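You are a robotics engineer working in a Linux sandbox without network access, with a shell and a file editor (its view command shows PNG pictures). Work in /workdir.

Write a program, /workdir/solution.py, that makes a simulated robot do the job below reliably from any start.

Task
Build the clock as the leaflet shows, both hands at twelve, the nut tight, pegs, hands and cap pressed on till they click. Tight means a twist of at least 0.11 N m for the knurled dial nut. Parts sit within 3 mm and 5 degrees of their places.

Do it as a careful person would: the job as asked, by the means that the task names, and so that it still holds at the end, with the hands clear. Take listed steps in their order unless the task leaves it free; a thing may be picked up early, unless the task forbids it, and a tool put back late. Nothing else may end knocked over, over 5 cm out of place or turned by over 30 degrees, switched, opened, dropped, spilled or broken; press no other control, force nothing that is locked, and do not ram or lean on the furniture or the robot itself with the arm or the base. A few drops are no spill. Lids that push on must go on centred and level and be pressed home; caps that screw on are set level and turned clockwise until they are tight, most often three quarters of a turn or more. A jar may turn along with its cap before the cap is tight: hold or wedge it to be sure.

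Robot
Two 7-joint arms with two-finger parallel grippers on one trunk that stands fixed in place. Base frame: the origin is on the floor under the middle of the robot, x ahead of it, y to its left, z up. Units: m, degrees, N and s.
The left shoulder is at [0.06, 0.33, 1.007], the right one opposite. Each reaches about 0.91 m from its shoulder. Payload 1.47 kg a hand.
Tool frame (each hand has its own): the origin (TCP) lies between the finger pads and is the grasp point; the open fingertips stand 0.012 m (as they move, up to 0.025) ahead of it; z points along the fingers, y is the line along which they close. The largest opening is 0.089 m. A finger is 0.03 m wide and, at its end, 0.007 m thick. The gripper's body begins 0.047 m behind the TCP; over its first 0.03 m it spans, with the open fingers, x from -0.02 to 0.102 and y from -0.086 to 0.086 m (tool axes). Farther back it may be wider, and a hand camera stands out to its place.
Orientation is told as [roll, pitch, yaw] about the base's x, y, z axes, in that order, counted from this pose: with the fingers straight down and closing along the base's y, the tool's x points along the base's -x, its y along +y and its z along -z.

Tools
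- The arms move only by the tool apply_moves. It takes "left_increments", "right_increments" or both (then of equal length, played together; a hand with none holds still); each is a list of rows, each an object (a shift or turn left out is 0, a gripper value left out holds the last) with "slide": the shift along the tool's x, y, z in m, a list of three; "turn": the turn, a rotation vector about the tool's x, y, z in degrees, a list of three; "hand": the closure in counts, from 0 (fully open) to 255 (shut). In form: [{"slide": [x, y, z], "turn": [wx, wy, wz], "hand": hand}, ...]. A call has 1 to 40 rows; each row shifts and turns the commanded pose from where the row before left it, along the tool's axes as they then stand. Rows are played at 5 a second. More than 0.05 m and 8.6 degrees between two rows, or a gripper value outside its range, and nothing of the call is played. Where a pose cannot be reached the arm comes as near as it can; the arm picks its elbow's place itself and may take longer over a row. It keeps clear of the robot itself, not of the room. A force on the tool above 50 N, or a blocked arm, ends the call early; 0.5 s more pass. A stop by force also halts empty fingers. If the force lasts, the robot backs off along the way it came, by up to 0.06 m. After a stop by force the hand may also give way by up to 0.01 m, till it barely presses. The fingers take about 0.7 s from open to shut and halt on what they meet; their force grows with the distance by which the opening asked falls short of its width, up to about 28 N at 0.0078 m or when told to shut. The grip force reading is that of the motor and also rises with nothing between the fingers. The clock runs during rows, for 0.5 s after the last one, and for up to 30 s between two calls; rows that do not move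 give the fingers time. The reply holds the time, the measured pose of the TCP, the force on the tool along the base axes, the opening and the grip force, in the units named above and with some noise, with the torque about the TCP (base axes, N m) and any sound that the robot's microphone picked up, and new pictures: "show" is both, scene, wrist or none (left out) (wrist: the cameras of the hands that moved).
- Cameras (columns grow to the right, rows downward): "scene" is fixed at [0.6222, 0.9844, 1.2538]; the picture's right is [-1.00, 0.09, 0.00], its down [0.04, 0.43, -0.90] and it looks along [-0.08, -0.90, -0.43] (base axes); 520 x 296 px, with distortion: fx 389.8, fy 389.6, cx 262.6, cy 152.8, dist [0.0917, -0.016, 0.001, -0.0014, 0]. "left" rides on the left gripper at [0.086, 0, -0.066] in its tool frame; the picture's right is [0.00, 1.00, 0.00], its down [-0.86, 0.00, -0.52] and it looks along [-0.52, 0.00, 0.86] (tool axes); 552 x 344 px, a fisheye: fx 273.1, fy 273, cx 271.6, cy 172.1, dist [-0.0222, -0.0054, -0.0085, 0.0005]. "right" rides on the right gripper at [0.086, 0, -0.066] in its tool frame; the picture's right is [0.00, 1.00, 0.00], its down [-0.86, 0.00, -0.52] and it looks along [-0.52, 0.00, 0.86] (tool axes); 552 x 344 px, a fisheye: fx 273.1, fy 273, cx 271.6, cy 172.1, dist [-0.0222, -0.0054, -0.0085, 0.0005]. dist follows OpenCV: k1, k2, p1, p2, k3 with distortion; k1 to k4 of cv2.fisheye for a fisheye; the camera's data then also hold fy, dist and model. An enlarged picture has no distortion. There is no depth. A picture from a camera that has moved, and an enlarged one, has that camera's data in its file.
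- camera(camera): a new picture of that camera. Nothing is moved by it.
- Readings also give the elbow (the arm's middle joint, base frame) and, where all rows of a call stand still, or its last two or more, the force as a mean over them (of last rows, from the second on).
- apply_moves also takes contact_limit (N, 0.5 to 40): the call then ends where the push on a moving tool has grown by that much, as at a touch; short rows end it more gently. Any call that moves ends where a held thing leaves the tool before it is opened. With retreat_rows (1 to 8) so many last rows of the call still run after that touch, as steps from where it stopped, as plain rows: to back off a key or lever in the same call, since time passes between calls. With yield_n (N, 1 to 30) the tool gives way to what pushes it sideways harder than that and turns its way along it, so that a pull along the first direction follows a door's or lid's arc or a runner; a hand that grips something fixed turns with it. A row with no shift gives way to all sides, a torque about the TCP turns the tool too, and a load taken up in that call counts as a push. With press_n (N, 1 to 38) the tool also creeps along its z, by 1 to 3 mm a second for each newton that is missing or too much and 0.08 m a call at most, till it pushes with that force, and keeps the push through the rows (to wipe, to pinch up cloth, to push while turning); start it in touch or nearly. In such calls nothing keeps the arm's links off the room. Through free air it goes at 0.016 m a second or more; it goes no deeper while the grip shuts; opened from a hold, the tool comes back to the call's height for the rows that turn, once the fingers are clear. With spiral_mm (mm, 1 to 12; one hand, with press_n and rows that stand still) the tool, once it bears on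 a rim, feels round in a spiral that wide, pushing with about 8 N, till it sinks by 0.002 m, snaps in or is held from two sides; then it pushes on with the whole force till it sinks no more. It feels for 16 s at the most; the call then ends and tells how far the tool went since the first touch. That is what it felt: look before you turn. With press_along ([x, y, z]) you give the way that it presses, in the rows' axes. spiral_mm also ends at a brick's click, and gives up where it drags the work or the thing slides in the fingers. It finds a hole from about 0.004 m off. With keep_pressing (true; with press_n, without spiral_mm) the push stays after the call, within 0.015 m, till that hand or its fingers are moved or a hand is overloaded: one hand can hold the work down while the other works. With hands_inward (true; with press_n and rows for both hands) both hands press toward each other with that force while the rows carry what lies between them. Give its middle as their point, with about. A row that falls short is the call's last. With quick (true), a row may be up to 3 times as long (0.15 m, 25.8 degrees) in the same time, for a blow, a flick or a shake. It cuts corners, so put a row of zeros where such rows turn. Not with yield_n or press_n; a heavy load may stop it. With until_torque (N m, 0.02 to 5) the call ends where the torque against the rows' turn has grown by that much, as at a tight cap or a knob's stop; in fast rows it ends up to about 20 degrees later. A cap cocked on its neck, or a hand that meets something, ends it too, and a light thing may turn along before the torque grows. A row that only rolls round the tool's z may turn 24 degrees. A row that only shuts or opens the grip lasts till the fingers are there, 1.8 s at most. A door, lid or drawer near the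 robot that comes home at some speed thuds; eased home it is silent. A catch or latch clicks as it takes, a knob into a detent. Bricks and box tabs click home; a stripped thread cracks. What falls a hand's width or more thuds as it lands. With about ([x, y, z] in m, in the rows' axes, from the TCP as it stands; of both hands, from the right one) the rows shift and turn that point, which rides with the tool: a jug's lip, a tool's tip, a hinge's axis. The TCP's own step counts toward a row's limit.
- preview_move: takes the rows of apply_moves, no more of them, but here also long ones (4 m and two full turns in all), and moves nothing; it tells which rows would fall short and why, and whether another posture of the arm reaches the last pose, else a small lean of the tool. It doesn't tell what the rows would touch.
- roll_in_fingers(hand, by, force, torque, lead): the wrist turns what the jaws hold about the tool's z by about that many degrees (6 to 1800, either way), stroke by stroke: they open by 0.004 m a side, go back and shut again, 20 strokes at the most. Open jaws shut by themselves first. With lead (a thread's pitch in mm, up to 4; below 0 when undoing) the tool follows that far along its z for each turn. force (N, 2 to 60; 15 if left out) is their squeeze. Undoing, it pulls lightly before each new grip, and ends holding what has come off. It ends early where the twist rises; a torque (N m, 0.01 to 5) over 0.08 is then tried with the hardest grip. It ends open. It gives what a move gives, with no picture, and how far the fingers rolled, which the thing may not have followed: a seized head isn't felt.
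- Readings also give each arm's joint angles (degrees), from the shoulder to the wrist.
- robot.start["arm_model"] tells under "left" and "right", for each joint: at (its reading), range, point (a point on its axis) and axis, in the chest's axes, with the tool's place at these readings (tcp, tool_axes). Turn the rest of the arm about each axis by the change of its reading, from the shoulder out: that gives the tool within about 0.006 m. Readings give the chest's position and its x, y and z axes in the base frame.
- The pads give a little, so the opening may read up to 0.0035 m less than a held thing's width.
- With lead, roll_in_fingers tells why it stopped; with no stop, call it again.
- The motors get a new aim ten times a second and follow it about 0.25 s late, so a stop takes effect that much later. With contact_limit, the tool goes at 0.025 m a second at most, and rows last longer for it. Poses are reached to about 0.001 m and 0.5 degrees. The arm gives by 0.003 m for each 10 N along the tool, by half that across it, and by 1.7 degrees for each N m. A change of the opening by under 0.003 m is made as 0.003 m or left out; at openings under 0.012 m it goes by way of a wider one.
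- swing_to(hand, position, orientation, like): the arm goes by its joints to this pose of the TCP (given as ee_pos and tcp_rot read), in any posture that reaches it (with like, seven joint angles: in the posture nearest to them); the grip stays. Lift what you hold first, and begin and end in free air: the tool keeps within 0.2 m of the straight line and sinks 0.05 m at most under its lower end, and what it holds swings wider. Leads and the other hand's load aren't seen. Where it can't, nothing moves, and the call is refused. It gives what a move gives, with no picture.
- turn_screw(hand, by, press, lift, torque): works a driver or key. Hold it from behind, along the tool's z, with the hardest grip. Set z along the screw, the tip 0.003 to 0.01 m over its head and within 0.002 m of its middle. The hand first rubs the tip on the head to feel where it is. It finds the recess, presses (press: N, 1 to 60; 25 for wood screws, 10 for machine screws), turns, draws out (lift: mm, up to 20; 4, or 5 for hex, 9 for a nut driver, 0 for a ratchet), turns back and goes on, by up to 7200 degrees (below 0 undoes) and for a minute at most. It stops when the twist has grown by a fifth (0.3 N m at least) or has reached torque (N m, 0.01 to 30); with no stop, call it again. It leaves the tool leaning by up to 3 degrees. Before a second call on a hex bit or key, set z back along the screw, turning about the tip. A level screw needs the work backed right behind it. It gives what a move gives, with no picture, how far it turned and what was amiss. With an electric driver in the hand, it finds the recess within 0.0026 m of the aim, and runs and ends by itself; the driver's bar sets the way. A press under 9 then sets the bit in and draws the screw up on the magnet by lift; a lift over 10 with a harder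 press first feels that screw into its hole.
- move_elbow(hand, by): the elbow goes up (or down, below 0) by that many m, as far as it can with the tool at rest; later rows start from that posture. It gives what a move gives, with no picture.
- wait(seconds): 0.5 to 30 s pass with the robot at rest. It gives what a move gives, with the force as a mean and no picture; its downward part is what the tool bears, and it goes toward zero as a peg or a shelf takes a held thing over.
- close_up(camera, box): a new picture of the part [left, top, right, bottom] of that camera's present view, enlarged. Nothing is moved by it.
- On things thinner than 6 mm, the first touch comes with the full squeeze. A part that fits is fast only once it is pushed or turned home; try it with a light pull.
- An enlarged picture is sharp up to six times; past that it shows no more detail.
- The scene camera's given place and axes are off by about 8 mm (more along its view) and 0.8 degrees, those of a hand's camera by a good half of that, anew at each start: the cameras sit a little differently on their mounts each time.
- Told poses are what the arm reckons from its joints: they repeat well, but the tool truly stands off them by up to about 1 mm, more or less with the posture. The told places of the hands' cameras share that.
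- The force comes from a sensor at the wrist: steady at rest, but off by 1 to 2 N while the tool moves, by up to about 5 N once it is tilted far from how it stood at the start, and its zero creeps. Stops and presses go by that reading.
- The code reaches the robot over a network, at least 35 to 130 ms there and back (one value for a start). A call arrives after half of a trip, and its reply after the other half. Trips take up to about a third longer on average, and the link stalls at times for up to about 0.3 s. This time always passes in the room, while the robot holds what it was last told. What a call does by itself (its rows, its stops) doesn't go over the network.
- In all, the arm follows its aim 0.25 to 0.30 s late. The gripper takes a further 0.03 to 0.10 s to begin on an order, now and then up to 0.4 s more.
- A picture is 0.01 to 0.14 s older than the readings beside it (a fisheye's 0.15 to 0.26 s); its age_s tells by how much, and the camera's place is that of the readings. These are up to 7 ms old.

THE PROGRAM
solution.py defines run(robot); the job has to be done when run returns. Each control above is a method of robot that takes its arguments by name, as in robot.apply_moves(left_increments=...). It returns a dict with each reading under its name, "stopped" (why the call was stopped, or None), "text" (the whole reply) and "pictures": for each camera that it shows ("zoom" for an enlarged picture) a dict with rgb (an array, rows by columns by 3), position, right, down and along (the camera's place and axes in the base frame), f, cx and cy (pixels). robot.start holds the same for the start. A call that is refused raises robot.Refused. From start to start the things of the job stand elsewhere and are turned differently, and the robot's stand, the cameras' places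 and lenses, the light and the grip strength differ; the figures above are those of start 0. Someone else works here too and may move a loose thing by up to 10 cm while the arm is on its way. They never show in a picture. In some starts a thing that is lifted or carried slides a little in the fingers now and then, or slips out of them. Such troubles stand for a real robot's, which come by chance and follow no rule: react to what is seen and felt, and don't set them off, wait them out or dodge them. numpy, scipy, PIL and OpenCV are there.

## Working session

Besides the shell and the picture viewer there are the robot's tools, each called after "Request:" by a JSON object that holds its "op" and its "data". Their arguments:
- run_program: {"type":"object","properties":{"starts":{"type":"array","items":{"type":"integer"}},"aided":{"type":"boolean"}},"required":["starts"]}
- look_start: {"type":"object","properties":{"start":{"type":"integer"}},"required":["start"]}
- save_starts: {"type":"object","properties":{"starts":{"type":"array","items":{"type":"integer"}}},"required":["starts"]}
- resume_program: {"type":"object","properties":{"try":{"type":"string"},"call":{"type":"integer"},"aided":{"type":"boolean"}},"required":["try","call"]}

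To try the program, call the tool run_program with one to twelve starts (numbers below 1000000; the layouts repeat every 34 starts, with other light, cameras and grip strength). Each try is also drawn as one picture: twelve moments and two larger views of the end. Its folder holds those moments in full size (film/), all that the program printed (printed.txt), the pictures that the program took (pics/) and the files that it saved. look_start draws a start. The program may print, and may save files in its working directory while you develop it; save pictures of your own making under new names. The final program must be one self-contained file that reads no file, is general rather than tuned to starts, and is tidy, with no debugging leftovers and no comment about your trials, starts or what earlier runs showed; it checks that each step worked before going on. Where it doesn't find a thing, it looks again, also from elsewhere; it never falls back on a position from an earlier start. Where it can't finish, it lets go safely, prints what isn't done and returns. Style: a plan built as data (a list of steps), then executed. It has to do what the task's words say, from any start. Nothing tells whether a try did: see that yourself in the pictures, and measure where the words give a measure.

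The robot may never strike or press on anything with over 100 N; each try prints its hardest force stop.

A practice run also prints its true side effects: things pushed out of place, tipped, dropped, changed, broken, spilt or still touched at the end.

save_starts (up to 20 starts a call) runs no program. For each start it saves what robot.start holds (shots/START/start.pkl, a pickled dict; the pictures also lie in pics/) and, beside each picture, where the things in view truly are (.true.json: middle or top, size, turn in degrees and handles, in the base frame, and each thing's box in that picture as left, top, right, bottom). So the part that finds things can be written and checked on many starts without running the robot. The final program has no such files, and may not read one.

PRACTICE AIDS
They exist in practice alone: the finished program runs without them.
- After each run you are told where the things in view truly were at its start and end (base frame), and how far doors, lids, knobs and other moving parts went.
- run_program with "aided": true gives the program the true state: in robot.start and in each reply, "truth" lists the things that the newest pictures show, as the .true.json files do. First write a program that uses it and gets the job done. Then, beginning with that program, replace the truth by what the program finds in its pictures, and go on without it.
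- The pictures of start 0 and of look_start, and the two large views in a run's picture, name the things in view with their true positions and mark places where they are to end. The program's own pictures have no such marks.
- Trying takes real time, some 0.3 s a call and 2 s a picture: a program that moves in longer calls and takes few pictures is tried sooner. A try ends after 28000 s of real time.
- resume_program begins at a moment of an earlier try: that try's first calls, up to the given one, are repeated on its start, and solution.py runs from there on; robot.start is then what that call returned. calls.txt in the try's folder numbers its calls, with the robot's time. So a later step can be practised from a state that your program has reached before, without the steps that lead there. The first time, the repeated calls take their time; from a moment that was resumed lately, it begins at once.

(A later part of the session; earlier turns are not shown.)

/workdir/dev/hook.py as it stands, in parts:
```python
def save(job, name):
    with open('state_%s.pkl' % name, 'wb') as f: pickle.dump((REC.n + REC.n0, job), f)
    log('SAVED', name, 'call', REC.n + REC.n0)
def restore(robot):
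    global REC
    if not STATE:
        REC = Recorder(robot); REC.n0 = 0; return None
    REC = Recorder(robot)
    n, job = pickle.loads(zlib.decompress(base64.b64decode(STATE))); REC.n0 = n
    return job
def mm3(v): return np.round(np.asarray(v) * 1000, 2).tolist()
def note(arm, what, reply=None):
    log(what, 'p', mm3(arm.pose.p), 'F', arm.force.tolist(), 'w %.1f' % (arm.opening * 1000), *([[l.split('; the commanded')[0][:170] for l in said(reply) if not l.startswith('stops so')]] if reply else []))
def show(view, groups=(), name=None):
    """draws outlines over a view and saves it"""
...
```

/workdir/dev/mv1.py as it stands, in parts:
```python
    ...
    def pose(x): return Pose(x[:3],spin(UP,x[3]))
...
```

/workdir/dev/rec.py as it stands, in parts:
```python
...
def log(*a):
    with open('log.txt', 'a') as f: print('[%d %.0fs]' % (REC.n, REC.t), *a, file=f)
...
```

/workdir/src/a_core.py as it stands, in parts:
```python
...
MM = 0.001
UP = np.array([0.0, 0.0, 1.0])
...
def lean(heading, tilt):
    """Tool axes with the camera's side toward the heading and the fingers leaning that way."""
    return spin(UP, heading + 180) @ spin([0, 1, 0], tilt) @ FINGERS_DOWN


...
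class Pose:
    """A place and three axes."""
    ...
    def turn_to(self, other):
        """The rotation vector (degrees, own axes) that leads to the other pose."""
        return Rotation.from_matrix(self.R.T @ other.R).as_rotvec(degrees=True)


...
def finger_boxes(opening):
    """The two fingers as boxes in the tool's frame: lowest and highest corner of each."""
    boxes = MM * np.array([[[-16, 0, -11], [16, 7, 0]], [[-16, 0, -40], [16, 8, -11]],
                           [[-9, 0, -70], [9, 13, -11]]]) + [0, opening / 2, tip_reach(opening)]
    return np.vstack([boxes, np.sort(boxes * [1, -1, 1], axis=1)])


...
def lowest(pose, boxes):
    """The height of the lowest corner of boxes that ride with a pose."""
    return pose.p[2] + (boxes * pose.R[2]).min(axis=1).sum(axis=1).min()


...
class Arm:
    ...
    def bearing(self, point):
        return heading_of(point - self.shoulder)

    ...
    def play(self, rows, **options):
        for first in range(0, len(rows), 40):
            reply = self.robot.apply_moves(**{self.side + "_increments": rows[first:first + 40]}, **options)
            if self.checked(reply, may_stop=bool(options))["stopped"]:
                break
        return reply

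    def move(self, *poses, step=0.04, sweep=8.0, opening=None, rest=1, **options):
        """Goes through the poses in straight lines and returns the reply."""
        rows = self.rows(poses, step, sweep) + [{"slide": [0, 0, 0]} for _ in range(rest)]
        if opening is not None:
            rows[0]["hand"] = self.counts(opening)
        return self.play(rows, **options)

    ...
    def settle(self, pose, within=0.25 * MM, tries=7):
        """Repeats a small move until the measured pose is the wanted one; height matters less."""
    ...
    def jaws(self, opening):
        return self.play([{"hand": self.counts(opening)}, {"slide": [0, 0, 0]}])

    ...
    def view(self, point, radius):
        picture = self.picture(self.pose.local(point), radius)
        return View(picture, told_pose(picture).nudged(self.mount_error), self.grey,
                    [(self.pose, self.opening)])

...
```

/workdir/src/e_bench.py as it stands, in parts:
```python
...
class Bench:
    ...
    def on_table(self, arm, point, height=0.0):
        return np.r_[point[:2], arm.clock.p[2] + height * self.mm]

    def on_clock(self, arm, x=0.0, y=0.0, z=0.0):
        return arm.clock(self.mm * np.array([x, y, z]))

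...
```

```bash
cd /workdir && for f in build hook rec xlib x2 x3 x5 x6 x7 x11 sh; do echo "#### $f"; cat dev/$f.py; done
```

```text
#### build
"""build.py script [run state]: dev build of solution.py"""
import sys,glob,base64,zlib,pickle,re
sys.path.insert(0,'/workdir/dev')
parts=['dev/head.py']+sorted(glob.glob('src/*.py'))+['dev/rec.py','dev/hook.py','dev/xlib.py']
text=''.join(open(f).read() for f in parts); state=''
if len(sys.argv)>2:
    d=glob.glob(f'runs/{sys.argv[2]}*')[0]; raw=open(f'{d}/state_{sys.argv[3]}.pkl','rb').read()
    state=base64.b64encode(zlib.compress(raw)).decode()
    n=int(re.findall(r'SAVED %s call (\d+)'%sys.argv[3],open(d+'/log.txt').read())[-1])
    print('resume',d,'own call',n,'of',len(open(d+'/calls.txt').read().splitlines()))
text+='\nSTATE = %r\n'%state+open(sys.argv[1]).read()
compile(text,'solution.py','exec'); open('solution.py','w').write(text)
#### hook


def save(job, name):
    with open('state_%s.pkl' % name, 'wb') as f: pickle.dump((REC.n + REC.n0, job), f)
    log('SAVED', name, 'call', REC.n + REC.n0)
def restore(robot):
    global REC
    if not STATE:
        REC = Recorder(robot); REC.n0 = 0; return None
    REC = Recorder(robot)
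    n, job = pickle.loads(zlib.decompress(base64.b64decode(STATE))); REC.n0 = n
    return job
def mm3(v): return np.round(np.asarray(v) * 1000, 2).tolist()
def note(arm, what, reply=None):
    log(what, 'p', mm3(arm.pose.p), 'F', arm.force.tolist(), 'w %.1f' % (arm.opening * 1000), *([[l.split('; the commanded')[0][:170] for l in said(reply) if not l.startswith('stops so')]] if reply else []))
def show(view, groups=(), name=None):
    """draws outlines over a view and saves it"""
    im = np.clip(view.rgb, 0, 255).astype(np.uint8).copy()
    for pieces in groups:
        ends, sh, n = outline(view, pieces, 4.0)
        for p in view.pixels(between(pieces, ends, sh)):
            x, y = np.round(p).astype(int)
            if 0 < x < im.shape[1] and 0 <= y < im.shape[0]: im[y, x] = 255; im[y, x - 1] = 0
    cv2.imwrite('d%04d_%s.jpg' % (REC.n + REC.n0, name), im[:, :, ::-1], [cv2.IMWRITE_JPEG_QUALITY, 92])
def posed(part, pose): return [pose(part.mm * p) for p in part.pieces]
def pstr(pose): return mm3(pose.p), np.round(Rotation.from_matrix(pose.R).as_rotvec(degrees=True), 1).tolist()
#### rec


# ---- development harness
import pickle, time, traceback, base64, zlib
np.set_printoptions(precision=4, suppress=True, linewidth=170)
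_LOG = []
def log(*a):
    with open('log.txt', 'a') as f: print('[%d %.0fs]' % (REC.n, REC.t), *a, file=f)
def keep(tag, **kw):
    with open('keep.pkl', 'ab') as f: pickle.dump(dict(tag=tag, n=REC.n, npic=REC.npic, **kw), f)
class Recorder:
    def __init__(s, robot, n=0):
        s._r = robot; s.start = robot.start; s.Refused = robot.Refused; s.n = n; s.npic = 0; s.t = 0; s.truth = {}; s.last = None
        s._put('start', {}, robot.start)
    def _put(s, name, kw, reply):
        r = {k: v for k, v in reply.items() if k != 'pictures'}
        r['pictures'] = {c: {k: v for k, v in p.items() if k != 'rgb'} for c, p in reply.get('pictures', {}).items()}
        s.npic += len(r['pictures']); s.t = reply.get('time', s.t); s.last = reply
        if reply.get('pictures'):
            for t in reply.get('truth', []): s.truth[t['name'], tuple(t['centre'])] = t
        with open('calls.pkl', 'ab') as f: pickle.dump((name, kw, r), f)
    def __getattr__(s, name):
        if name.startswith('__'): raise AttributeError(name)
        def call(**kw):
            try: reply = getattr(s._r, name)(**kw)
            except s.Refused as e:
                s.n += 1; s._put(name, kw, {'refused': str(e)}); log('REFUSED', name, e); raise
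            s.n += 1; s._put(name, kw, reply)
            return reply
        return call
    def __reduce__(s): return (_rec, ())
def _rec(): return REC
def things(name): return [t for t in REC.truth.values() if name in t['name']]
def said(reply):
    return [l for l in reply['text'].split('\n') if l.strip() and not l.startswith(('left_', 'right_', 'time', 'chest', 'left joints', 'right joints'))]
#### xlib
def find(B, arm, part, spot):
    spot = B.on_table(arm, spot, part.rests[0]); B.look_from(arm, spot, 0.28); v = arm.view(spot, 0.16)
    fits = [part.fit([v], g, (3, 3, 0.1, 0, 0, 5)) for g in part.guesses(v, spot, 0.17)]
    pose, q = max(fits, key=lambda f: f[1]); log('found', part.name, pstr(pose), q); return pose
def close_look(B, arm, part, pose, r):
    v = arm.view(pose.p, r); pose, q = part.fit([v], pose, (3, 3, 0.1, 0, 0, 3)); log('close', pstr(pose), q); show(v, [posed(part, pose)], 'close'); return pose
def in_hand(arm, part, held, r, spread):
    v = arm.hand_view(held.p, r); new, q = part.fit([v], held, spread); log('in hand', pstr(held.inverse() @ new), q); show(v, [posed(part, new)], 'hand'); return new
def shaft_tip(B, arm):
    tip = B.on_clock(arm, z=58.5); v = arm.view(tip, 0.02)
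    shape = lambda x: [tip + [x[0], x[1], 0] + circle(x[2], -0.3 * MM)]
    x, q = fit_outline([(v, v.warmth, shape)], [0, 0, 1.6 * B.mm], [1 * MM, 1 * MM, 0.2 * MM], reaches=(0.8, 0.5)); log('tip', mm3(x), q); show(v, [shape(x)], 'tip')
    return tip + [x[0], x[1], 0]
def hole_in_hand(arm, held, u, field):
    v = arm.hand_view(held.p, 0.025); shape = lambda x: [held([x[0], x[1], 0] + circle(1.0) * [x[2], x[3], 0])]
    x, q = fit_outline([(v, field(v), shape)], [0, 0, 4.15 * u, 4.15 * u], [2 * MM, 2 * MM, .3 * MM, .3 * MM]); log('hole', mm3(x), q); show(v, [shape(x)], 'hole')
    return held.nudged([x[0], x[1], 0, 0, 0, 0])
def ram(B, L, z, w=0.0135):
    for tilt in range(0, 30, 2):
        Rg = lean(L.bearing(L.clock.p), tilt)
        goal = lambda z: Pose(B.on_clock(L, z=z) - Rg @ [0, 0, tip_reach(w)], Rg)
        if L.reaches(goal(22)): break
    B.travel(L, goal(70), opening=w); L.settle(goal(62), 0.5 * MM, 3)
    r = L.move(goal(z - 1), step=0.002, contact_limit=4); note(L, 'ram', r); log(mm3(L.pose.p - goal(z).p))
    L.move(goal(80), step=0.02)
def dial_holes(u): return u * np.array([60 * level(-30 * h) + [0, 0, 3.8] for h in range(12)] + [[0, 0, 3.8]])
def fit_dial(view, pose, u, spread=(20, 20, 20, 5, 5, 10)):
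    model = dial_holes(u); spread = np.array(spread) * np.repeat([MM, np.pi / 180], 3); x = np.zeros(6)
    for slack in (0.012, 0.003):
        now = pose.nudged(x); holes = dark_holes(Chart(view, now @ Pose(model[-1]), 0.1, 0.3 * MM), 2.9 * u)
        a, b = match(now(model), holes, slack); px = view.pixels(holes[b])
        res = least_squares(lambda x: np.r_[(view.pixels(pose.nudged(x)(model[a])) - px).ravel(), x / spread], x, x_scale=spread, loss='soft_l1'); x = res.x
    log('dial fit', len(a), 'rms', np.sqrt(np.mean(res.fun[:-6] ** 2)).round(2), pstr(pose.nudged(x)))
    return pose.nudged(x)
def show_dial(v, pose, u, name): show(v, [[pose(u * cylinder(88.75, 0, 3.8))]] + [[pose(h + circle(2.9 * u))] for h in dial_holes(u)] + [[pose(u * block((81.4, 88.75), (-4.1, 4.1), (3.8,)))]], name)
def hole_of(B, A, hour):
    p = B.on_clock(A, *(60 * level(-30 * hour))[:2], DIAL_TOP); v = A.view(p, 0.03)
    h = dark_holes(Chart(v, Pose(p), 0.012, 0.15 * MM), 2.9 * B.mm); log('hole', mm3(h - p)); show(v, [[q + circle(2.9 * B.mm)] for q in h], 'hole')
    return h[0] if len(h) else p
def insert(B, A, part, held, hour, tilt, grip=False):
    u = B.mm; hole = B.on_clock(A, *(60 * level(-30 * hour))[:2], DIAL_TOP)
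    Rg = lean(A.bearing(hole), tilt)
    goal = lambda z: Pose(hole + z * u * UP - Rg @ held.p, Rg)
    B.travel(A, goal(30) + -0.014 * level(A.bearing(hole))); hole = hole_of(B, A, hour)
    A.move(goal(17), step=0.01); A.settle(goal(14), 0.3 * MM, 4)
    r = A.move(goal(4), step=0.0015, contact_limit=2); note(A, 'in', r); log(mm3(A.pose.p - goal(0).p))
    if grip: done = A.press(25, 0.011, held.p)
    A.jaws(0.02); A.move(goal(25), step=0.02)
    if grip and done: return
    for tilt in range(0, 40, 2):
        goal = lambda z: pinch(hole + (9.5 + z) * u * UP - (0.008 if tilt == 0 else 0) * level(A.bearing(hole)), A.bearing(hole), tilt, 0)
        if A.reaches(goal(-25)): break
    A.jaws(0); A.move(goal(12), step=0.01); A.settle(goal(11), 0.4 * MM, 3); r = A.move(goal(0), step=0.0015, contact_limit=2); note(A, 'touch %d' % tilt, r); log(mm3(A.pose.p - goal(0).p))
    A.press(35, 0.011, [-0.015, 0, tip_reach(0)]); note(A, 'off'); log(mm3(A.pose.p - goal(0).p)); A.move(goal(25), step=0.02); log(mm3(A.pose.p - goal(25).p))
def sleeve(B, A, guess):
    u = B.mm; v = A.view(B.on_table(A, guess, 45), 0.02); shape = lambda x: [B.on_table(A, guess + [x[0], x[1], 0]) + u * cylinder(2.7, 36, 45), B.on_table(A, guess + [x[0], x[1], 0]) + u * cylinder(1.6, 45, 58.5)]
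    x, q = fit_outline([(v, v.tint('grey', ['yellow']), shape)], [0, 0], [2 * MM, 2 * MM], reaches=(2, 1, 0.5, 0.4)); log('sleeve', mm3(x), q); show(v, [shape(x)], 'sleeve')
    return guess + [x[0], x[1], 0]
def pick_round(B, A, part, pose, tilt, low, back=0.0):
    u = B.mm; h = A.bearing(pose.p)
    grasp = lambda pose: pinch(pose.p + low * UP - back * level(h), h, tilt, 2 * part.radius * u)
    B.travel(A, grasp(pose) + 0.03 * UP, opening=2 * part.radius * u + 0.009); pose = close_look(B, A, part, pose, 0.025)
    r = A.move(grasp(pose) + 0.012 * UP, grasp(pose), step=0.004, contact_limit=4); note(A, 'down', r)
    r = A.jaws(0); held = A.pose.inverse() @ pose; assert A.opening > 0.005
    A.shift(0.016 * UP, step=0.004); A.shift(0.04 * UP, step=0.015, rest=3)
    held.p[1] = 0
    return held
#### x2
def find(B, arm, part, spot):
    spot = B.on_table(arm, spot, part.rests[0]); B.look_from(arm, spot, 0.28); v = arm.view(spot, 0.16)
    fits = [part.fit([v], g, (3, 3, 0.1, 0, 0, 5)) for g in part.guesses(v, spot, 0.17)]
    pose, q = max(fits, key=lambda f: f[1]); log('found', part.name, pstr(pose), q); return pose
def close_look(B, arm, part, pose, r):
    v = arm.view(pose.p, r); pose, q = part.fit([v], pose, (3, 3, 0.1, 0, 0, 3)); log('close', pstr(pose), q); show(v, [posed(part, pose)], 'close'); return pose
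def in_hand(arm, part, held, r, spread):
    v = arm.hand_view(held.p, r); new, q = part.fit([v], held, spread); log('in hand', pstr(held.inverse() @ new), q); show(v, [posed(part, new)], 'hand'); return new
def run(robot):
    B = restore(robot); L, R = B.left, B.right; u = B.mm
    for A in (L, R): A.clock = A.clock + 1.3 * MM * UP
    part = Movement(u); pose = find(B, L, part, [0.58, 0.28]); tilt = 28
    grasp = lambda pose: pinch(pose(u * np.array([-7, 0, 7.0])), heading_of(pose.R[:, 0]), tilt, 51 * u)
    B.travel(L, grasp(pose) + 0.04 * UP, opening=0.068)
    pose = close_look(B, L, part, pose, 0.05)
    r = L.move(grasp(pose) + 0.012 * UP, grasp(pose), step=0.005, contact_limit=6); note(L, 'down', r)
    r = L.jaws(0); note(L, 'shut', r); held = L.pose.inverse() @ pose
    r = L.shift(0.06 * UP, step=0.015, rest=3); note(L, 'up', r)
    held = in_hand(L, part, held, 0.05, (2, 2, 0.3, 0.3, 1, 1))
    goal = lambda: (L.clock + POCKET_FLOOR * u * UP) @ held.inverse()
    B.travel(L, goal() + 0.09 * UP + -0.06 * L.clock.R[:, 0])
    v = L.view(B.on_clock(L, 10, 0, 20), 0.11); log(B.see_clock(L, v), pstr(L.clock)); show(v, [], 'clock')
    L.move(goal() + 0.04 * UP, goal() + 0.015 * UP, rest=3); 
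    held = in_hand(L, part, held, 0.05, (2, 2, 0.3, 0.3, 1, 1))
    L.settle(goal() + 0.014 * UP); note(L, 'settled'); log(mm3(L.pose.p - goal().p))
    r = L.move(goal() + -0.002 * UP, step=0.002, contact_limit=5); note(L, 'placed', r); log(mm3(L.pose.p - goal().p))
    in_hand(L, part, held, 0.05, (2, 2, 0.3, 0.3, 1, 1))
    L.jaws(0.064); L.shift(0.08 * UP, step=0.02)
    B.look_from(L, B.on_clock(L, z=20), 0.22); v = L.view(B.on_clock(L, z=20), 0.1); log(B.see_clock(L, v), pstr(L.clock))
    pose = close_look(B, L, part, L.clock + POCKET_FLOOR * u * UP, 0.05); log('in clock', pstr(L.clock.inverse() @ pose))
    save(B, 'mov')
    part = RubberWasher(u); pose = find(B, L, part, [0.56, 0.34])
    grasp = lambda pose: pinch(pose.p - 2.2 * MM * UP - 1.5 * MM * level(L.bearing(pose.p)), L.bearing(pose.p), tilt, 23 * u)
    B.travel(L, grasp(pose) + 0.025 * UP, opening=0.036)
    pose = close_look(B, L, part, pose, 0.025)
    r = L.move(grasp(pose) + 0.008 * UP, grasp(pose), step=0.004, contact_limit=6); note(L, 'down', r)
    r = L.jaws(23.7 * u - 0.002); note(L, 'shut', r); log(r['left_grasp_force']); held = L.pose.inverse() @ Pose(pose.p, spin(UP, L.bearing(pose.p)))
    held = in_hand(L, part, held, 0.025, (2, 2, 0.3, 2, 8, 0))
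    r = L.shift(0.012 * UP, step=0.003); r = L.shift(0.05 * UP, step=0.015, rest=3); note(L, 'up', r)
    held = in_hand(L, part, held, 0.025, (2, 2, 0.3, 2, 8, 0))
    def goal(z):
        Rg = lean(L.bearing(L.clock.p), tilt); return Pose(B.on_clock(L, z=z) - Rg @ held.p, Rg)
    B.travel(L, goal(66), clear=0.13)
    held = in_hand(L, part, held, 0.03, (2, 2, 0.3, 2, 8, 0))
    L.settle(goal(62)); r = L.move(goal(38), step=0.003, contact_limit=3); note(L, 'thread', r); L.settle(goal(38))
    in_hand(L, part, held, 0.025, (2, 2, 0.3, 2, 8, 0))
    r = L.move(goal(24.5), step=0.002, contact_limit=3); note(L, 'thread', r); log(mm3(L.pose.p - goal(21.6).p))
    in_hand(L, part, held, 0.025, (2, 2, 0.3, 2, 8, 0))
    L.jaws(0.036); L.shift(0.07 * UP, step=0.02, rest=3)
    close_look(B, L, part, Pose(B.on_clock(L, z=21.6)), 0.03)
    save(B, 'rub')
#### x3
def run(robot):
    B = restore(robot); L, R = B.left, B.right; u = B.mm; tilt = 45
    part = RubberWasher(u); pose = find(B, L, part, [0.56, 0.34])
    grasp = lambda pose: pinch(pose.p - 2.5 * MM * UP, L.bearing(pose.p), tilt, 23 * u)
    B.travel(L, grasp(pose) + 0.025 * UP, opening=0.033)
    pose = close_look(B, L, part, pose, 0.025)
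    r = L.move(grasp(pose) + 0.008 * UP, grasp(pose), step=0.004, contact_limit=6); note(L, 'down', r)
    r = L.jaws(24 * u - 0.0012); note(L, 'shut', r); log(r['left_grasp_force']); held = L.pose.inverse() @ Pose(pose.p, spin(UP, L.bearing(pose.p)))
    r = L.shift(0.012 * UP, step=0.003); r = L.shift(0.05 * UP, step=0.015, rest=3); note(L, 'up', r)
    shaft = B.on_clock(L)
    def goal(z):
        Rg = lean(L.bearing(L.clock.p), tilt); return Pose(B.on_table(L, shaft, z) - Rg @ held.p, Rg)
    r = B.travel(L, goal(66) + [0, 0.11, 0], clear=0.11); note(L, 'beside', r)
    held = hole_in_hand(L, held, u, lambda v: v.light)
    L.move(goal(66), rest=3); shaft = shaft_tip(B, L)
    r = L.move(goal(60), goal(41), step=0.004, contact_limit=3); note(L, 'thread', r); L.settle(goal(40), 0.4 * MM, 3); log(mm3(L.pose.p - goal(40).p))
    shaft_tip(B, L)
    way = [goal(37.5 - 0.3 * i) + min(0.25 * i, 1.2) * MM * level(55 * i) for i in range(18)]
    r = L.move(*way, goal(31), goal(25.5), step=0.002, contact_limit=3); note(L, 'thread', r); log(mm3(L.pose.p - goal(21.6).p))
    shaft_tip(B, L)
    L.jaws(0.036); L.shift(0.07 * UP, step=0.02, rest=3)
    L.move(L.aim(B.on_clock(L, z=30), 0.18, L.bearing(L.clock.p), 10, 0), rest=3)
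    close_look(B, L, part, Pose(B.on_clock(L, z=22.2)), 0.03)
    save(B, 'rub')
#### x5
def run(robot):
    B = restore(robot); L, R = B.left, B.right; u = B.mm
    ram(B, L, 23.4); save(B, 'rub')
    spot = B.on_table(L, [0.71, 0.33], 42.4); B.look_from(L, spot, 0.28); v = L.view(spot, 0.15)
    ring = rings_among(dark_holes(Chart(v, Pose(spot), 0.2, 0.5 * MM), 2.9 * u), 8)[0]; log(ring, ring[3] / u)
    light = [sample(v.light, v.pixels(ring[:3] + u * np.array([[84], [86]]) * level(ring[4] + 30 * h))).mean() for h in range(12)]; log(np.round(light, 2))
    heading = ring[4] + 30 * np.argmin(light)
    dial = fit_dial(v, Pose(ring[:3] - 3.8 * u * UP, spin(UP, heading)), u, (5, 5, 1, .1, .1, 3)); show_dial(v, dial, u, 'dial')
    way = level(0); T = 3.8 * u; d = 0.016; Lr = 123.75 * u
    corner = dial.p - 88.75 * u * way
    def hand(a, p, w, gap=0.0):
        Rg = lean(0, 90 - p) @ spin(UP, -90); n = np.sin(np.radians(p)) * way + np.cos(np.radians(p)) * UP
        c = corner + Lr * ((1 - np.cos(np.radians(a))) * way + np.sin(np.radians(a)) * UP)
        return Pose(c + n * (w / 2 - gap) + Rg[:, 2] * (d - tip_reach(w)), Rg)
    need = lambda a, p: d * np.tan(np.radians(p - a)) + T / np.cos(np.radians(p - a))
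    first = hand(0, 35, 0.026, 0.004); log(first.R[:, 0])
    L.jaws(0.026); L.swing(first + (0.06 * UP - 0.04 * way)); log(L.joints)
    B.travel(R, R.aim(corner + 0.02 * UP, 0.36, 65, 60, 20)); look = lambda n: show(R.view(corner + 0.02 * UP, 0.15), [], n)
    r = L.move(first + -0.03 * way, step=0.01); r = L.move(first, step=0.004, contact_limit=4); note(L, 'in', r); log(L.joints); look('in')
    poses = []; ws = []
    for s in np.linspace(0, 1, 13):
        a, p = 16 * s, 35 - 19 * s; ws.append(need(a, p) + 0.004); poses.append(hand(a, p, ws[-1]))
    rows = L.rows(poses, 0.05, 8)
    for row, w in list(zip(rows, ws))[::4]: row['hand'] = L.counts(w)
    r = L.play(rows); note(L, 'tipped', r); log(L.joints); look('tipped')
    r = L.move(hand(16, 16, T), opening=0, rest=4); note(L, 'shut', r); look('shut')
    held = L.pose.inverse() @ dial.turned(np.cross(UP, way), 16, dial.p + 35 * u * way)
    r = L.shift(0.05 * UP, step=0.008); note(L, 'up', r); look('up'); log(L.joints)
    B.held = held; save(B, 'dialup')
#### x6
def run(robot):
    B = restore(robot); L, R = B.left, B.right; B.mm *= 0.995; u = B.mm; held = B.held
    mid = B.on_clock(R, 10, 0, 35)
    B.travel(R, R.aim(mid, 0.28, 75, 45, 8), opening=0.0); v = R.view(mid, 0.125); log(B.see_clock(R, v), pstr(R.clock), pstr(L.clock)); show(v, [], 'case')
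    want = lambda A, z: Pose(B.on_clock(A, z=z), A.clock.R @ spin([0, 1, 0], 10))
    L.move(want(L, 95) @ held.inverse(), want(L, 68) @ held.inverse(), step=0.025, rest=3); log(L.joints)
    for z in (68, 61):
        v = R.view(mid, 0.125); seen = fit_dial(v, L.pose @ held, u); show_dial(v, seen, u, 'over'); new = L.pose.inverse() @ seen; log(pstr(held.inverse() @ new)); held = new
        L.settle(want(R, 61) @ held.inverse(), 0.3 * MM, 5)
    goal = lambda z: want(R, z) @ held.inverse()
    r = L.move(goal(48), step=0.002, contact_limit=3); note(L, 'pin', r); L.settle(goal(48), 0.3 * MM, 5)
    v = R.view(mid, 0.125); seen = fit_dial(v, L.pose @ held, u); show_dial(v, seen, u, 'pin'); log(pstr(R.clock.inverse() @ seen))
    log('lowest', lowest(goal(35), hand_boxes(0.004)) - L.clock.p[2])
    r = L.move(goal(35.5), step=0.0015, contact_limit=3); note(L, 'bush', r); log(mm3(L.pose.p - goal(36).p))
    v = R.view(mid, 0.125); seen = fit_dial(v, L.pose @ held, u); show_dial(v, seen, u, 'bush'); log(pstr(R.clock.inverse() @ seen))
    heading = heading_of(L.pose.R[:, 2]); way = level(heading); T = 3.8 * u; d = 0.016; Lr = 160 * u
    now = L.pose([0, 0, tip_reach(T) - d]) - T / 2 * UP
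    arc = lambda a: Lr * ((1 - np.cos(np.radians(a))) * way + np.sin(np.radians(a)) * UP)
    corner = now - arc(10); log('corner', mm3(corner - L.clock.p))
    def hand(a, p, w, gap=0.0):
        Rg = lean(heading, 90 - p) @ spin(UP, -90); n = np.sin(np.radians(p)) * way + np.cos(np.radians(p)) * UP
        return Pose(corner + arc(a) + n * (w / 2 - gap) + Rg[:, 2] * (d - tip_reach(w)), Rg)
    for a, p, w in ((9.5, 12, 0.010), (7, 22, 0.022), (3, 30, 0.036), (-1, 35, 0.044)):
        r = L.move(hand(a, p, w), opening=w, step=0.003, sweep=2); note(L, 'lay', r)
        v = R.view(mid, 0.125); seen = fit_dial(v, seen, u); show_dial(v, seen, u, 'lay'); log(pstr(R.clock.inverse() @ seen))
    L.move(L.pose + -0.04 * way, L.pose + (-0.04 * way + 0.1 * UP), step=0.01)
    L.swing(Pose(L.pose.p + 0.06 * UP, lean(L.bearing(L.pose.p), 25)))
    v = R.view(mid, 0.125); seen = fit_dial(v, seen, u); show_dial(v, seen, u, 'end'); log(pstr(R.clock.inverse() @ seen))
    save(B, 'dial')
#### x7
def run(robot):
    B = restore(robot); L, R = B.left, B.right; u = B.mm
    R.shift(0.1 * UP); R.swing(B.rest_pose(R)); part = Peg(u, 'teal')
    spot = B.on_table(R, [0.488, -0.191], 6); B.look_from(R, spot, 0.2); v = R.view(spot, 0.05)
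    fits = [part.fit([v], Pose(spot, spin(UP, a) @ spin([0, 1, 0], 90)), (.1, 3, 3, 15, 0, 0)) for a in range(0, 360, 30)]
    pose, q = max(fits, key=lambda f: f[1]); log(pstr(pose), q, heading_of(pose.R[:, 2])); show(v, [posed(part, pose)], 'lying')
    def grasp(pose):
        Rg = lean(heading_of(pose.R[:, 2]), 0); return Pose(pose.p - Rg @ [18 * MM, 0, tip_reach(0.005) - 6 * u + 1.2 * MM], Rg)
    B.travel(R, grasp(pose) + 0.03 * UP, opening=0.012); v = R.view(pose.p, 0.025); pose, q = part.fit([v], pose, (.1, 3, 3, 10, 0, 0)); log(pstr(pose), q); show(v, [posed(part, pose)], 'lying')
    r = R.move(grasp(pose) + 0.012 * UP, grasp(pose), step=0.004, contact_limit=4); note(R, 'down', r); log(R.joints)
    r = R.jaws(0); note(R, 'shut', r); held = R.pose.inverse() @ pose; assert R.opening > 0.003
    R.shift(0.05 * UP, step=0.015, rest=3); held = in_hand(R, part, held, 0.025, (.3, 2, 2, 3, 2, 0))
    save(B, 'stem')
    meet = B.on_table(R, [0.55, -0.05], 90); away = spin([0, 1, 0], -30)
    Rg = away @ lean(90, 60); B.travel(R, Pose(meet - Rg @ held.p, Rg)); log(R.joints)
    pose = R.pose @ held + (L.clock.p - R.clock.p)
    def take(pose, back=0):
        axes = Pose(pose.p, axes_about(pose.R[:, 2], -Rg[:, 2]))
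        return axes @ pinch(np.array([-2.5 * MM, 0, 2 * MM + back]), 0, 30, 12 * u)
    log('take z', take(pose).R[:, 2], take(pose).R[:, 0])
    B.travel(L, take(pose, 0.04) + [0, 0.04, 0], opening=0.024); log(L.joints); r = L.move(take(pose, 0.02), step=0.01, rest=3); note(L, 'near', r)
    v = L.view(pose.p, 0.025); new, q = part.fit([v], pose, (2, 2, .5, 1, 1, 0)); log(pstr(pose.inverse() @ new), q); pose = new; show(v, [posed(part, pose)], 'meet')
    r = L.move(take(pose), step=0.004, contact_limit=4); note(L, 'at', r); log(mm3(L.pose.p - take(pose).p))
    r = L.jaws(0); note(L, 'shut', r); note(R, ''); held = L.pose.inverse() @ pose; show(R.view(pose.p, 0.04), [], 'both'); show(L.view(pose.p, 0.1), [], 'both')
    R.jaws(0.014); R.move(R.pose + -0.02 * pose.R[:, 2], step=0.01, rest=3)
    held = in_hand(L, part, held, 0.025, (2, 2, 0.3, 2, 2, 0))
    v = R.view(pose.p, 0.025); new, q = part.fit([v], L.pose @ held, (2, 2, 2, 5, 5, 0)); log(pstr((L.pose @ held).inverse() @ new), q); show(v, [posed(part, new)], 'other')
    R.move(R.pose + -0.08 * R.pose.R[:, 2]); B.park(R)
    insert(B, L, part, held, 2, 30)
    save(B, 'peg2')
#### x11
def run(robot):
    B = restore(robot); L, R = B.left, B.right; u = B.mm; B.face = DIAL_TOP
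    B.park(L); B.park(R)
    for col, xy, hour, grip in (('orange', [0.621, -0.28], 0, False), ('orange', [0.562, -0.232], 3, False), ('teal', [0.567, -0.335], 2, True), ('teal', [0.675, -0.227], 10, False)):
        part = Peg(u, col); part.pieces = [part.head]; part.radius = 6
        held = pick_round(B, R, part, Pose(B.on_table(R, xy, 20)), 25, 2 * MM, 2.5 * MM)
        insert(B, R, part, held, hour, 25, grip)
    B.park(R); save(B, 'pegs')
    for A, part, spot, low, z in ((L, BrassWasher(u), [0.54, 0.40], -3 * MM, 32), (R, Nut(u), [0.754, -0.393], 1.2 * MM, 30)):
        A.jaws(0.03); B.look_from(A, B.on_clock(A, z=27), 0.28, above=12); log(B.see_clock(A, A.view(B.on_clock(A, z=27), 0.12), 6), pstr(A.clock))
        held = pick_round(B, A, part, find(B, A, part, spot), 35, low); shaft = B.on_clock(A); h = A.bearing(shaft)
        goal = lambda z: Pose(B.on_table(A, shaft, z) - lean(h, 35) @ held.p, lean(h, 35))
        B.travel(A, goal(66) + -0.018 * level(h), clear=0.09); shaft = sleeve(B, A, shaft); A.move(goal(63), step=0.01)
        r = A.move(goal(60), goal(48), step=0.004, contact_limit=3); note(A, 'pin', r); A.settle(goal(47), 0.4 * MM, 3)
        r = A.move(goal(z), step=0.0015, contact_limit=2); note(A, 'thread', r); log(mm3(A.pose.p - goal(z).p))
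        if A is L: A.jaws(0.03); A.shift(0.05 * UP); B.park(A)
    B.travel(L, L.aim(B.on_clock(L, z=27), 0.36, -75, 65, 30)); side = lambda: show(L.view(B.on_clock(L, z=42), 0.03), [], 'side'); side()
    R.jaws(0.03); R.shift(0.04 * UP, step=0.02); side(); B.shaft = shaft; save(B, 'nuton')
#### sh
"""sh.py run [first last] [n] [size]: montage of the debug pictures"""
import sys; sys.path.insert(0,'/workdir/dev')
from load import *
d=rundir(sys.argv[1]); a=sys.argv[2:]
lo,hi=(int(a[0]),int(a[1])) if a else (0,10**6)
fs=[f for f in sorted(glob.glob(d+'/d[0-9]*.jpg')) if lo<=int(os.path.basename(f)[1:5])<=hi and (len(a)<5 or any(w in f for w in a[4].split(',')))]
ims=[]
for f in fs[:40]:
    im=cv2.imread(f)[:,:,::-1].copy(); cv2.putText(im,os.path.basename(f)[1:-4],(4,22),0,0.8,(255,255,0),2); ims.append(im)
print(len(fs)); grid(ims,int(a[2]) if len(a)>2 else 4,'/workdir/v/a.png',int(a[3]) if len(a)>3 else 400)
```

```bash
cd /workdir && cat dev/head.py dev/load.py dev/truth.py dev/mv.py dev/s3.py; ls shots | tr '\n' ' '; ls runs/028_start11 | head -20; cat runs/028_start11/printed.txt | tail -5; df -h . | tail -1
```

```text
import sys, types
__name__ = 'sol'
class _M(types.ModuleType):
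    def __getattr__(s, k):
        try: return globals()[k]
        except KeyError: raise AttributeError(k)
sys.modules['sol'] = _M('sol')
import pickle,glob,cv2,numpy as np,os
def stream(f):
    out=[]
    if not os.path.exists(f): return out
    with open(f,'rb') as h:
        while True:
            try: out.append(pickle.load(h))
            except EOFError: return out
def rundir(k): return glob.glob(f'/workdir/runs/{k}*')[0] if not os.path.isdir(str(k)) else k
def calls(k):
    d=rundir(k); C=stream(d+'/calls.pkl'); files=sorted(glob.glob(d+'/pics/*.png'),key=lambda f:int(os.path.basename(f).split('_')[0]))
    z=[f for f in files if 'zoom' in f]; i=0
    for name,kw,r in C:
        for c,p in r['pictures'].items():
            if c=='zoom': p['file']=z[i] if i<len(z) else None; i+=1
    return C
def rgb(p): return cv2.imread(p['file'])[:,:,::-1].copy()
def program():
    import sys,types
    g={'__name__':'sol'}
    for f in sorted(glob.glob('/workdir/src/*.py')): exec(compile(open(f).read(),f,'exec'),g)
    m=types.ModuleType('sol'); m.__dict__.update(g); sys.modules['sol']=m; m._rec=lambda:None
    return g
def kept(k):
    C=calls(k); out=stream(rundir(k)+'/keep.pkl')
    for e in out:
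        p=C[e['n']][2].get('pictures',{}).get('zoom') if e['n']<len(C) else None
        e['pic']=p
        e['reading']=[c[2] for c in C[:e['n']+1] if 'time' in c[2]][-1]
    return out
def grid(ims,n,out,size=None):
    ims=[np.ascontiguousarray(np.clip(i,0,255).astype(np.uint8)) for i in ims]
    if size: ims=[cv2.resize(i,(size,size*i.shape[0]//i.shape[1]),interpolation=cv2.INTER_AREA) for i in ims]
    h=max(i.shape[0] for i in ims); w=max(i.shape[1] for i in ims)
    ims=[cv2.copyMakeBorder(i,0,h-i.shape[0],0,w-i.shape[1],0) for i in ims]
    while len(ims)%n: ims.append(ims[0]*0)
    cv2.imwrite(out,np.vstack([np.hstack(ims[i:i+n]) for i in range(0,len(ims),n)])[:,:,::-1])
class Data:
    """views of a survey run"""
    def __init__(s,run,g):
        s.g=g; s.K=kept(run); s.cal=[e for e in s.K if e['tag']=='calib'][0]['out']; s.grey={}
        for side in('left','right'):
            e=[e for e in s.K if e['tag']=='case' and e['side']==side][0]
            s.grey[side]=1; v=s.view(e); ring=s.cal[side][0]
            px=v.pixels(ring[:3]+g['circle'](0.088,-0.024)); px=px[v.shows(px)].astype(int)
            m=np.median(v.rgb[px[:,1],px[:,0]],axis=0); s.grey[side]=m/m.mean()
        s.ring=s.cal['right'][0]; s.k=s.ring[3]/0.06
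    def table(s,side): return s.cal[side][0][2]-0.0236*s.k
    def view(s,e):
        g=s.g; p=dict(e['pic']); p['rgb']=rgb(p); side=e['side']; r=e['reading']
        R=g['Rotation'].from_euler('xyz',r[side+'_tcp_rot'],degrees=True).as_matrix()@g['FINGERS_DOWN']
        return g['View'](p,g['told_pose'](p).nudged(s.cal[side][1]),s.grey[side],[(g['Pose'](r[side+'_ee_pos'],R),r[side+'_opening'])])
    def of(s,tag,name='',side=None): return [e for e in s.K if e['tag']==tag and name in e.get('thing',{}).get('name','') and side in(None,e['side'])]
def draw(g,view,groups,zoom=1,crop=None):
    im=cv2.resize(np.clip(view.rgb,0,255).astype(np.uint8),None,fx=zoom,fy=zoom,interpolation=cv2.INTER_CUBIC); allp=[]
    for pieces in groups:
        ends,sh,n=g['outline'](view,pieces,3.0)
        px=(view.pixels(g['between'](pieces,ends,sh))+0.5)*zoom-0.5; allp.append((view.pixels(np.vstack(pieces))+0.5)*zoom)
        for p in px:
            x,y=np.round(p).astype(int)
            if 0<=x<im.shape[1] and 0<=y<im.shape[0]: im[y,x]=(255,255,255); im[y,max(x-1,0)]=(0,0,0)
    if crop:
        c=(np.vstack(allp).min(0)+np.vstack(allp).max(0))/2; im=cv2.getRectSubPix(im,(crop,crop),tuple(np.round(c)))
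    return im
import json,sys,glob
def truth(i):
    out={}
    for c in ('scene','left','right'):
        for t in json.load(open(f'/workdir/shots/{i}/pics/000_{c}.true.json'))['things']:
            out[(t['name'],tuple(t['centre']))]=t
    return list(out.values())
if __name__=='__main__':
    for i in sys.argv[1:]:
        print('== start',i)
        for t in sorted(truth(i),key=lambda t:t['name']):
            print('  ',t['name'],t['centre'],t['size'],t['yaw'],t['tilt'],t['foot_top_z'],{k:v for k,v in t.items() if k not in('name','centre','size','yaw','tilt','foot_top_z','box')})
"""mv.py run first last side: commanded and achieved steps"""
import sys; sys.path.insert(0,'/workdir/dev')
from load import *
g=program(); globals().update({k:v for k,v in g.items() if k!='__name__'})
np.set_printoptions(precision=2,suppress=True,linewidth=190)
C=calls(sys.argv[1]); s=sys.argv[4]; last=None
for i,(n,kw,r) in enumerate(C):
    if s+'_ee_pos' not in r: continue
    P=Pose(r[s+'_ee_pos'],Rotation.from_euler('xyz',r[s+'_tcp_rot'],degrees=True).as_matrix()@FINGERS_DOWN)
    if int(sys.argv[2])<=i<=int(sys.argv[3]) and s+'_increments' in kw:
        Q=last
        for row in kw[s+'_increments']: Q=Q.nudged(np.r_[row.get('slide',[0,0,0]),np.radians(row.get('turn',[0,0,0]))])
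        print(i,'cmd',(Q.p-last.p)*1000,'err',(P.p-Q.p)*1000,Q.turn_to(P),'F',r[s+'_force'],r[s+'_joint angles'],(r['stopped'] or '')[:60])
    last=P
def adopt(A, c):
    A.mount_error = np.array(c[1]); A.told_mounts = [Pose(c[2], c[3])]
def run(robot):
    global REC
    REC = robot = Recorder(robot)
    L, R = Arm(robot, 'left'), Arm(robot, 'right')
    rest = {'left': Pose([0.48, 0.38, 1.0], lean(0, 25)), 'right': Pose([0.48, -0.38, 1.0], lean(0, 25))}
    L.swing(rest['left']); R.swing(rest['right'])
    out = pickle.loads(base64.b64decode(CAL)); adopt(L, out['left']); adopt(R, out['right'])
    keep('calib', out=out)
    parts = [(R, 'red', [0.757, -0.1755, 0.745], .035), (R, 'blue', [0.765, -0.2372, 0.745], .04), (R, 'cap', [0.801, -0.370, 0.747], .02), (R, 'nut', [0.7544, -0.3924, 0.745], .02),
             (R, 'lying', [0.727, -0.344, 0.75], .02), (R, 'standing', [0.621, -0.28, 0.755], .025), (R, 'socket', [0.567, -0.334, 0.755], .025), (R, 'case', [0.681, 0.008, 0.745], .05), (R, 'post', [0.775, 0.012, 0.755], .03),
             (L, 'movement', [0.56, 0.239, 0.765], .05), (L, 'rubber', [0.544, 0.331, 0.75], .022), (L, 'brass', [0.538, 0.407, 0.75], .022), (L, 'dial', [0.704, 0.333, 0.77], .11)]
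    for A in (R, L):
        P = out[A.side][0][:3]; A.move(A.aim(P, 0.25, A.bearing(P)), rest=3); A.view(P, 0.1); keep('case', side=A.side)
        for B, name, P, r in parts:
            if B is not A: continue
            P = np.array(P); b = A.bearing(P)
            for heading, tilt, above in ((0, 25, 5), (70, 0, -8), (-70, 0, -8), (0, 72, 15)):
                d = 0.17 + 0.6 * r
                g = A.aim(P, d, b + heading, tilt, above)
                while not A.reaches(g) and tilt < 40: tilt += 3; g = A.aim(P, d, b + heading, tilt, above)
                if not A.reaches(g) or g.p[2] < 0.815: log('skip', name, heading, tilt, g.p); continue
                A.move(Pose(np.r_[g.p[:2], max(g.p[2], 0.86)], g.R), g, rest=3); A.view(P, r); keep('close', side=A.side, thing=dict(name=name, centre=P))
        A.move(A.pose + 0.05 * UP, rest[A.side])
0 1 10 11 110 12 13 14 15 16 17 18 19 2 3 34 35 4 42 5 6 68 7 76 8 9 calls.pkl
calls.txt
d0149_close.jpg
d0157_hole.jpg
d0185_close.jpg
d0193_hole.jpg
d0218_close.jpg
d0226_hole.jpg
d0245_close.jpg
d0253_hole.jpg
d0289_close.jpg
d0297_sleeve.jpg
d0316_close.jpg
d0324_sleeve.jpg
d0333_side.jpg
d0336_side.jpg
film
film.png
log.txt
pics
/dev/vda        252G  1.8G   80G   3% /
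```

View /workdir/v/a.png

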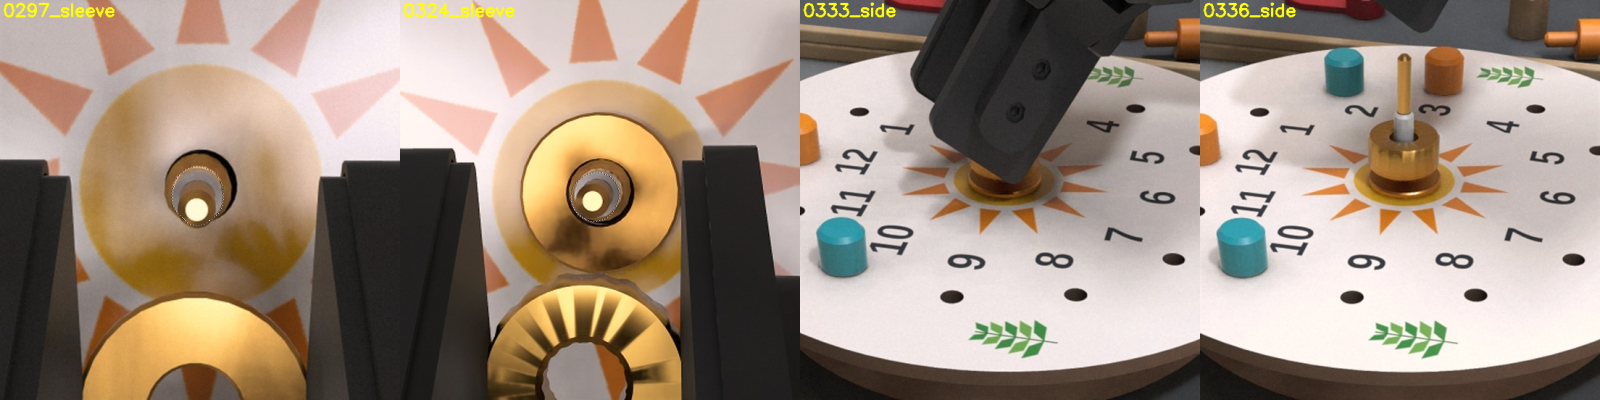

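View /workdir/start0/pics/000_scene.png

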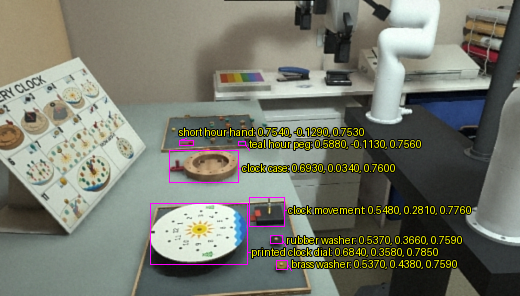

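```bash
cd /workdir && cat > dev/x12.py <<'E'
def run(robot):
    B = restore(robot); L, R = B.left, B.right; u = B.mm; shaft = B.shaft; tilt = 14; h = R.bearing(shaft); w = 19.2 * u
    side = lambda: show(L.view(B.on_clock(L, z=42), 0.03), [], 'side')
    def grip(turn, z):
        Rg = lean(h + turn, tilt); P = Pose(B.on_table(R, shaft, z), Rg)
        return P + (P.p[2] - lowest(P, finger_boxes(w))) * UP
    z = 32.3
    R.move(grip(40, 62), step=0.01); R.settle(grip(40, 45), 0.4 * MM, 3)
    for n in range(14):
        R.move(grip(40, z), step=0.004); R.settle(grip(40, z), 0.3 * MM, 3); f0, m0 = R.force, R.moment
        r = R.jaws(0); note(R, 'shut', r); log(R.moment); z0 = R.pose.p[2]; R0 = R.pose
        axis = R.pose.R.T @ UP
        r = R.play([{'turn': (-8 * axis).tolist()} for _ in range(10)], until_torque=0.15, press_n=6, press_along=(-axis).tolist()); note(R, 'turn', r); log(R.moment, 'dz', mm3(R.pose.p - R0.p), R0.turn_to(R.pose) @ axis)
        R.jaws(0.03); note(R, 'open'); z = max(29.5, z - 0.4)
        if n % 2: R.move(grip(-40, 60), step=0.01); side()
        if r['stopped']: break
    R.move(grip(-40, 70), step=0.01); side(); save(B, 'nut')
E
python dev/build.py dev/x12.py 028 nuton
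```

```text
resume runs/028_start11 own call 336 of 336
```

Request:
{"op": "resume_program", "data": {"try": "028_start11", "call": 336}}

```text
start 11: the program ran to its end; ended at 625 s after 112 calls; force stops 0; side effects: none; picture: runs/029_start11/film.png
truly, at the start (base frame, m): clock case middle [0.701, 0.008, 0.754], turned -87.0 degrees; clock movement middle [0.563, 0.239, 0.771], turned -85.0 degrees; printed clock dial middle [0.704, 0.333, 0.781], turned -85.0 degrees; rubber washer middle [0.544, 0.331, 0.753], turned -85.0 degrees; brass washer middle [0.538, 0.407, 0.753], turned -85.0 degrees; teal hour peg middle [0.541, -0.273, 0.75], turned 146.0 degrees; teal hour peg middle [0.567, -0.334, 0.757], turned -87.0 degrees; orange hour peg middle [0.621, -0.28, 0.757], turned -87.0 degrees; teal hour peg middle [0.599, -0.121, 0.743], turned 114.0 degrees; teal hour peg middle [0.488, -0.191, 0.743], turned 68.0 degrees; orange hour peg middle [0.651, -0.156, 0.75], turned 35.0 degrees; teal hour peg middle [0.616, -0.215, 0.75], turned 15.0 degrees; teal hour peg middle [0.604, -0.336, 0.75], turned -100.0 degrees; orange hour peg middle [0.727, -0.344, 0.75], turned 14.0 degrees; teal hour peg middle [0.675, -0.226, 0.757], turned -87.0 degrees; teal hour peg middle [0.654, -0.296, 0.75], turned -2.0 degrees
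truly, at the end (base frame, m): clock case middle [0.7, 0.008, 0.754], turned -88.0 degrees; clock movement middle [0.687, 0.008, 0.772], turned -88.0 degrees; printed clock dial middle [0.68, 0.008, 0.764], turned -88.0 degrees; brass washer middle [0.68, 0.008, 0.767], turned -127.0 degrees; teal hour peg middle [0.541, -0.275, 0.75], turned -92.0 degrees; teal hour peg middle [0.715, -0.048, 0.765], turned -63.0 degrees; orange hour peg middle [0.746, 0.01, 0.765], turned -67.0 degrees; teal hour peg middle [0.599, -0.121, 0.743], turned 114.0 degrees; teal hour peg middle [0.488, -0.191, 0.743], turned 68.0 degrees; orange hour peg middle [0.651, -0.156, 0.75], turned 93.0 degrees; teal hour peg middle [0.617, -0.214, 0.75], turned 63.0 degrees; teal hour peg middle [0.604, -0.336, 0.75], turned 152.0 degrees; orange hour peg middle [0.726, -0.345, 0.75], turned -118.0 degrees; teal hour peg middle [0.711, 0.066, 0.765], turned -66.0 degrees; teal hour peg middle [0.653, -0.298, 0.75], turned -137.0 degrees; orange hour peg middle [0.683, -0.058, 0.765], turned -77.0 degrees
```

```bash
cd /workdir && cut -c1-210 runs/029_start11/log.txt | grep -v "open\|shut" | head -70; python dev/sh.py 029 0 9999 4 300
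```

```text
[8 465s] [ 0.02 -0.03 -0.03]
[9 468s] turn p [681.9, 7.8, 799.8] F [-2.0, -2.5, 6.8] w 20.9 []
[9 468s] [0.1  0.07 0.03] dz [1.5, -0.2, -1.0] -79.92416325862001
[13 475s] [0.04 0.02 0.01]
[14 478s] turn p [681.5, 8.0, 799.2] F [-2.2, -2.9, 6.8] w 21.2 []
[14 478s] [-0.01  0.1   0.01] dz [1.3, -0.4, -0.7] -80.35084514474072
[22 488s] [ 0.09  0.04 -0.02]
[23 491s] turn p [681.2, 7.9, 799.9] F [-0.3, -2.2, 5.7] w 21.6 []
[23 491s] [0.06 0.12 0.02] dz [0.6, -0.3, -0.5] -80.27511054326555
[27 497s] [ 0.07 -0.02 -0.01]
[28 500s] turn p [681.2, 7.9, 798.8] F [-2.0, -2.6, 6.3] w 21.2 []
[28 500s] [-0.05  0.07  0.01] dz [1.0, -0.5, -0.5] -80.25144617540099
[36 510s] [ 0.1  -0.05 -0.02]
[37 513s] turn p [681.5, 7.7, 798.6] F [-0.6, -1.9, 5.9] w 20.9 []
[37 513s] [0.05 0.12 0.03] dz [1.2, -1.3, -0.8] -80.27516779088141
[43 522s] [ 0.01 -0.02 -0.02]
[44 524s] turn p [681.5, 7.6, 798.2] F [0.2, -2.1, 4.7] w 20.9 []
[44 524s] [-0.07  0.01  0.01] dz [1.3, -1.1, -0.7] -80.22678826062752
[52 534s] [ 0.09  0.   -0.01]
[53 537s] turn p [681.2, 8.0, 798.3] F [-2.1, -2.0, 7.2] w 21.2 []
[53 537s] [0.03 0.04 0.01] dz [0.8, -0.3, -0.5] -79.79980502498046
[59 546s] [ 0.06 -0.03  0.  ]
[60 548s] turn p [681.3, 7.6, 797.0] F [0.4, -3.3, 5.9] w 21.6 []
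[60 548s] [0.03 0.09 0.04] dz [1.1, -0.8, -0.7] -79.95014448199781
[68 559s] [ 0.04 -0.01 -0.01]
[69 561s] turn p [681.0, 8.2, 796.9] F [-2.5, -3.2, 6.4] w 21.2 []
[69 561s] [0.   0.03 0.03] dz [1.1, 0.3, -0.4] -79.92876402559854
[75 570s] [ 0.1  -0.06 -0.02]
[76 573s] turn p [680.7, 8.1, 797.7] F [-2.3, -3.7, 7.5] w 20.9 []
[76 573s] [-0.05  0.08  0.03] dz [0.9, -0.7, -0.6] -79.62442403403621
[84 583s] [ 0.08 -0.04 -0.02]
[85 586s] turn p [680.5, 8.1, 796.7] F [-3.3, -2.4, 5.8] w 20.9 []
[85 586s] [-0.06  0.08  0.03] dz [0.0, 0.9, -0.6] -79.97568097381661
[91 595s] [ 0.05 -0.03 -0.02]
[92 598s] turn p [681.1, 8.1, 796.3] F [-3.9, -4.0, 7.8] w 21.2 []
[92 598s] [-0.03  0.13  0.02] dz [1.2, -0.4, -1.1] -79.87516902243455
[99 607s] [0.1  0.01 0.  ]
[100 610s] turn p [680.7, 8.1, 797.7] F [-2.5, -2.8, 6.3] w 21.6 []
[100 610s] [0.02 0.1  0.03] dz [0.7, -0.1, -0.5] -80.37492995903254
[106 618s] [ 0.1  -0.03 -0.01]
[107 621s] turn p [680.6, 8.5, 797.0] F [0.2, -1.4, 4.5] w 21.2 []
[107 621s] [0.21 0.06 0.03] dz [0.5, 0.3, -0.8] -79.82457331465912
[112 625s] SAVED nut call 448
8
```

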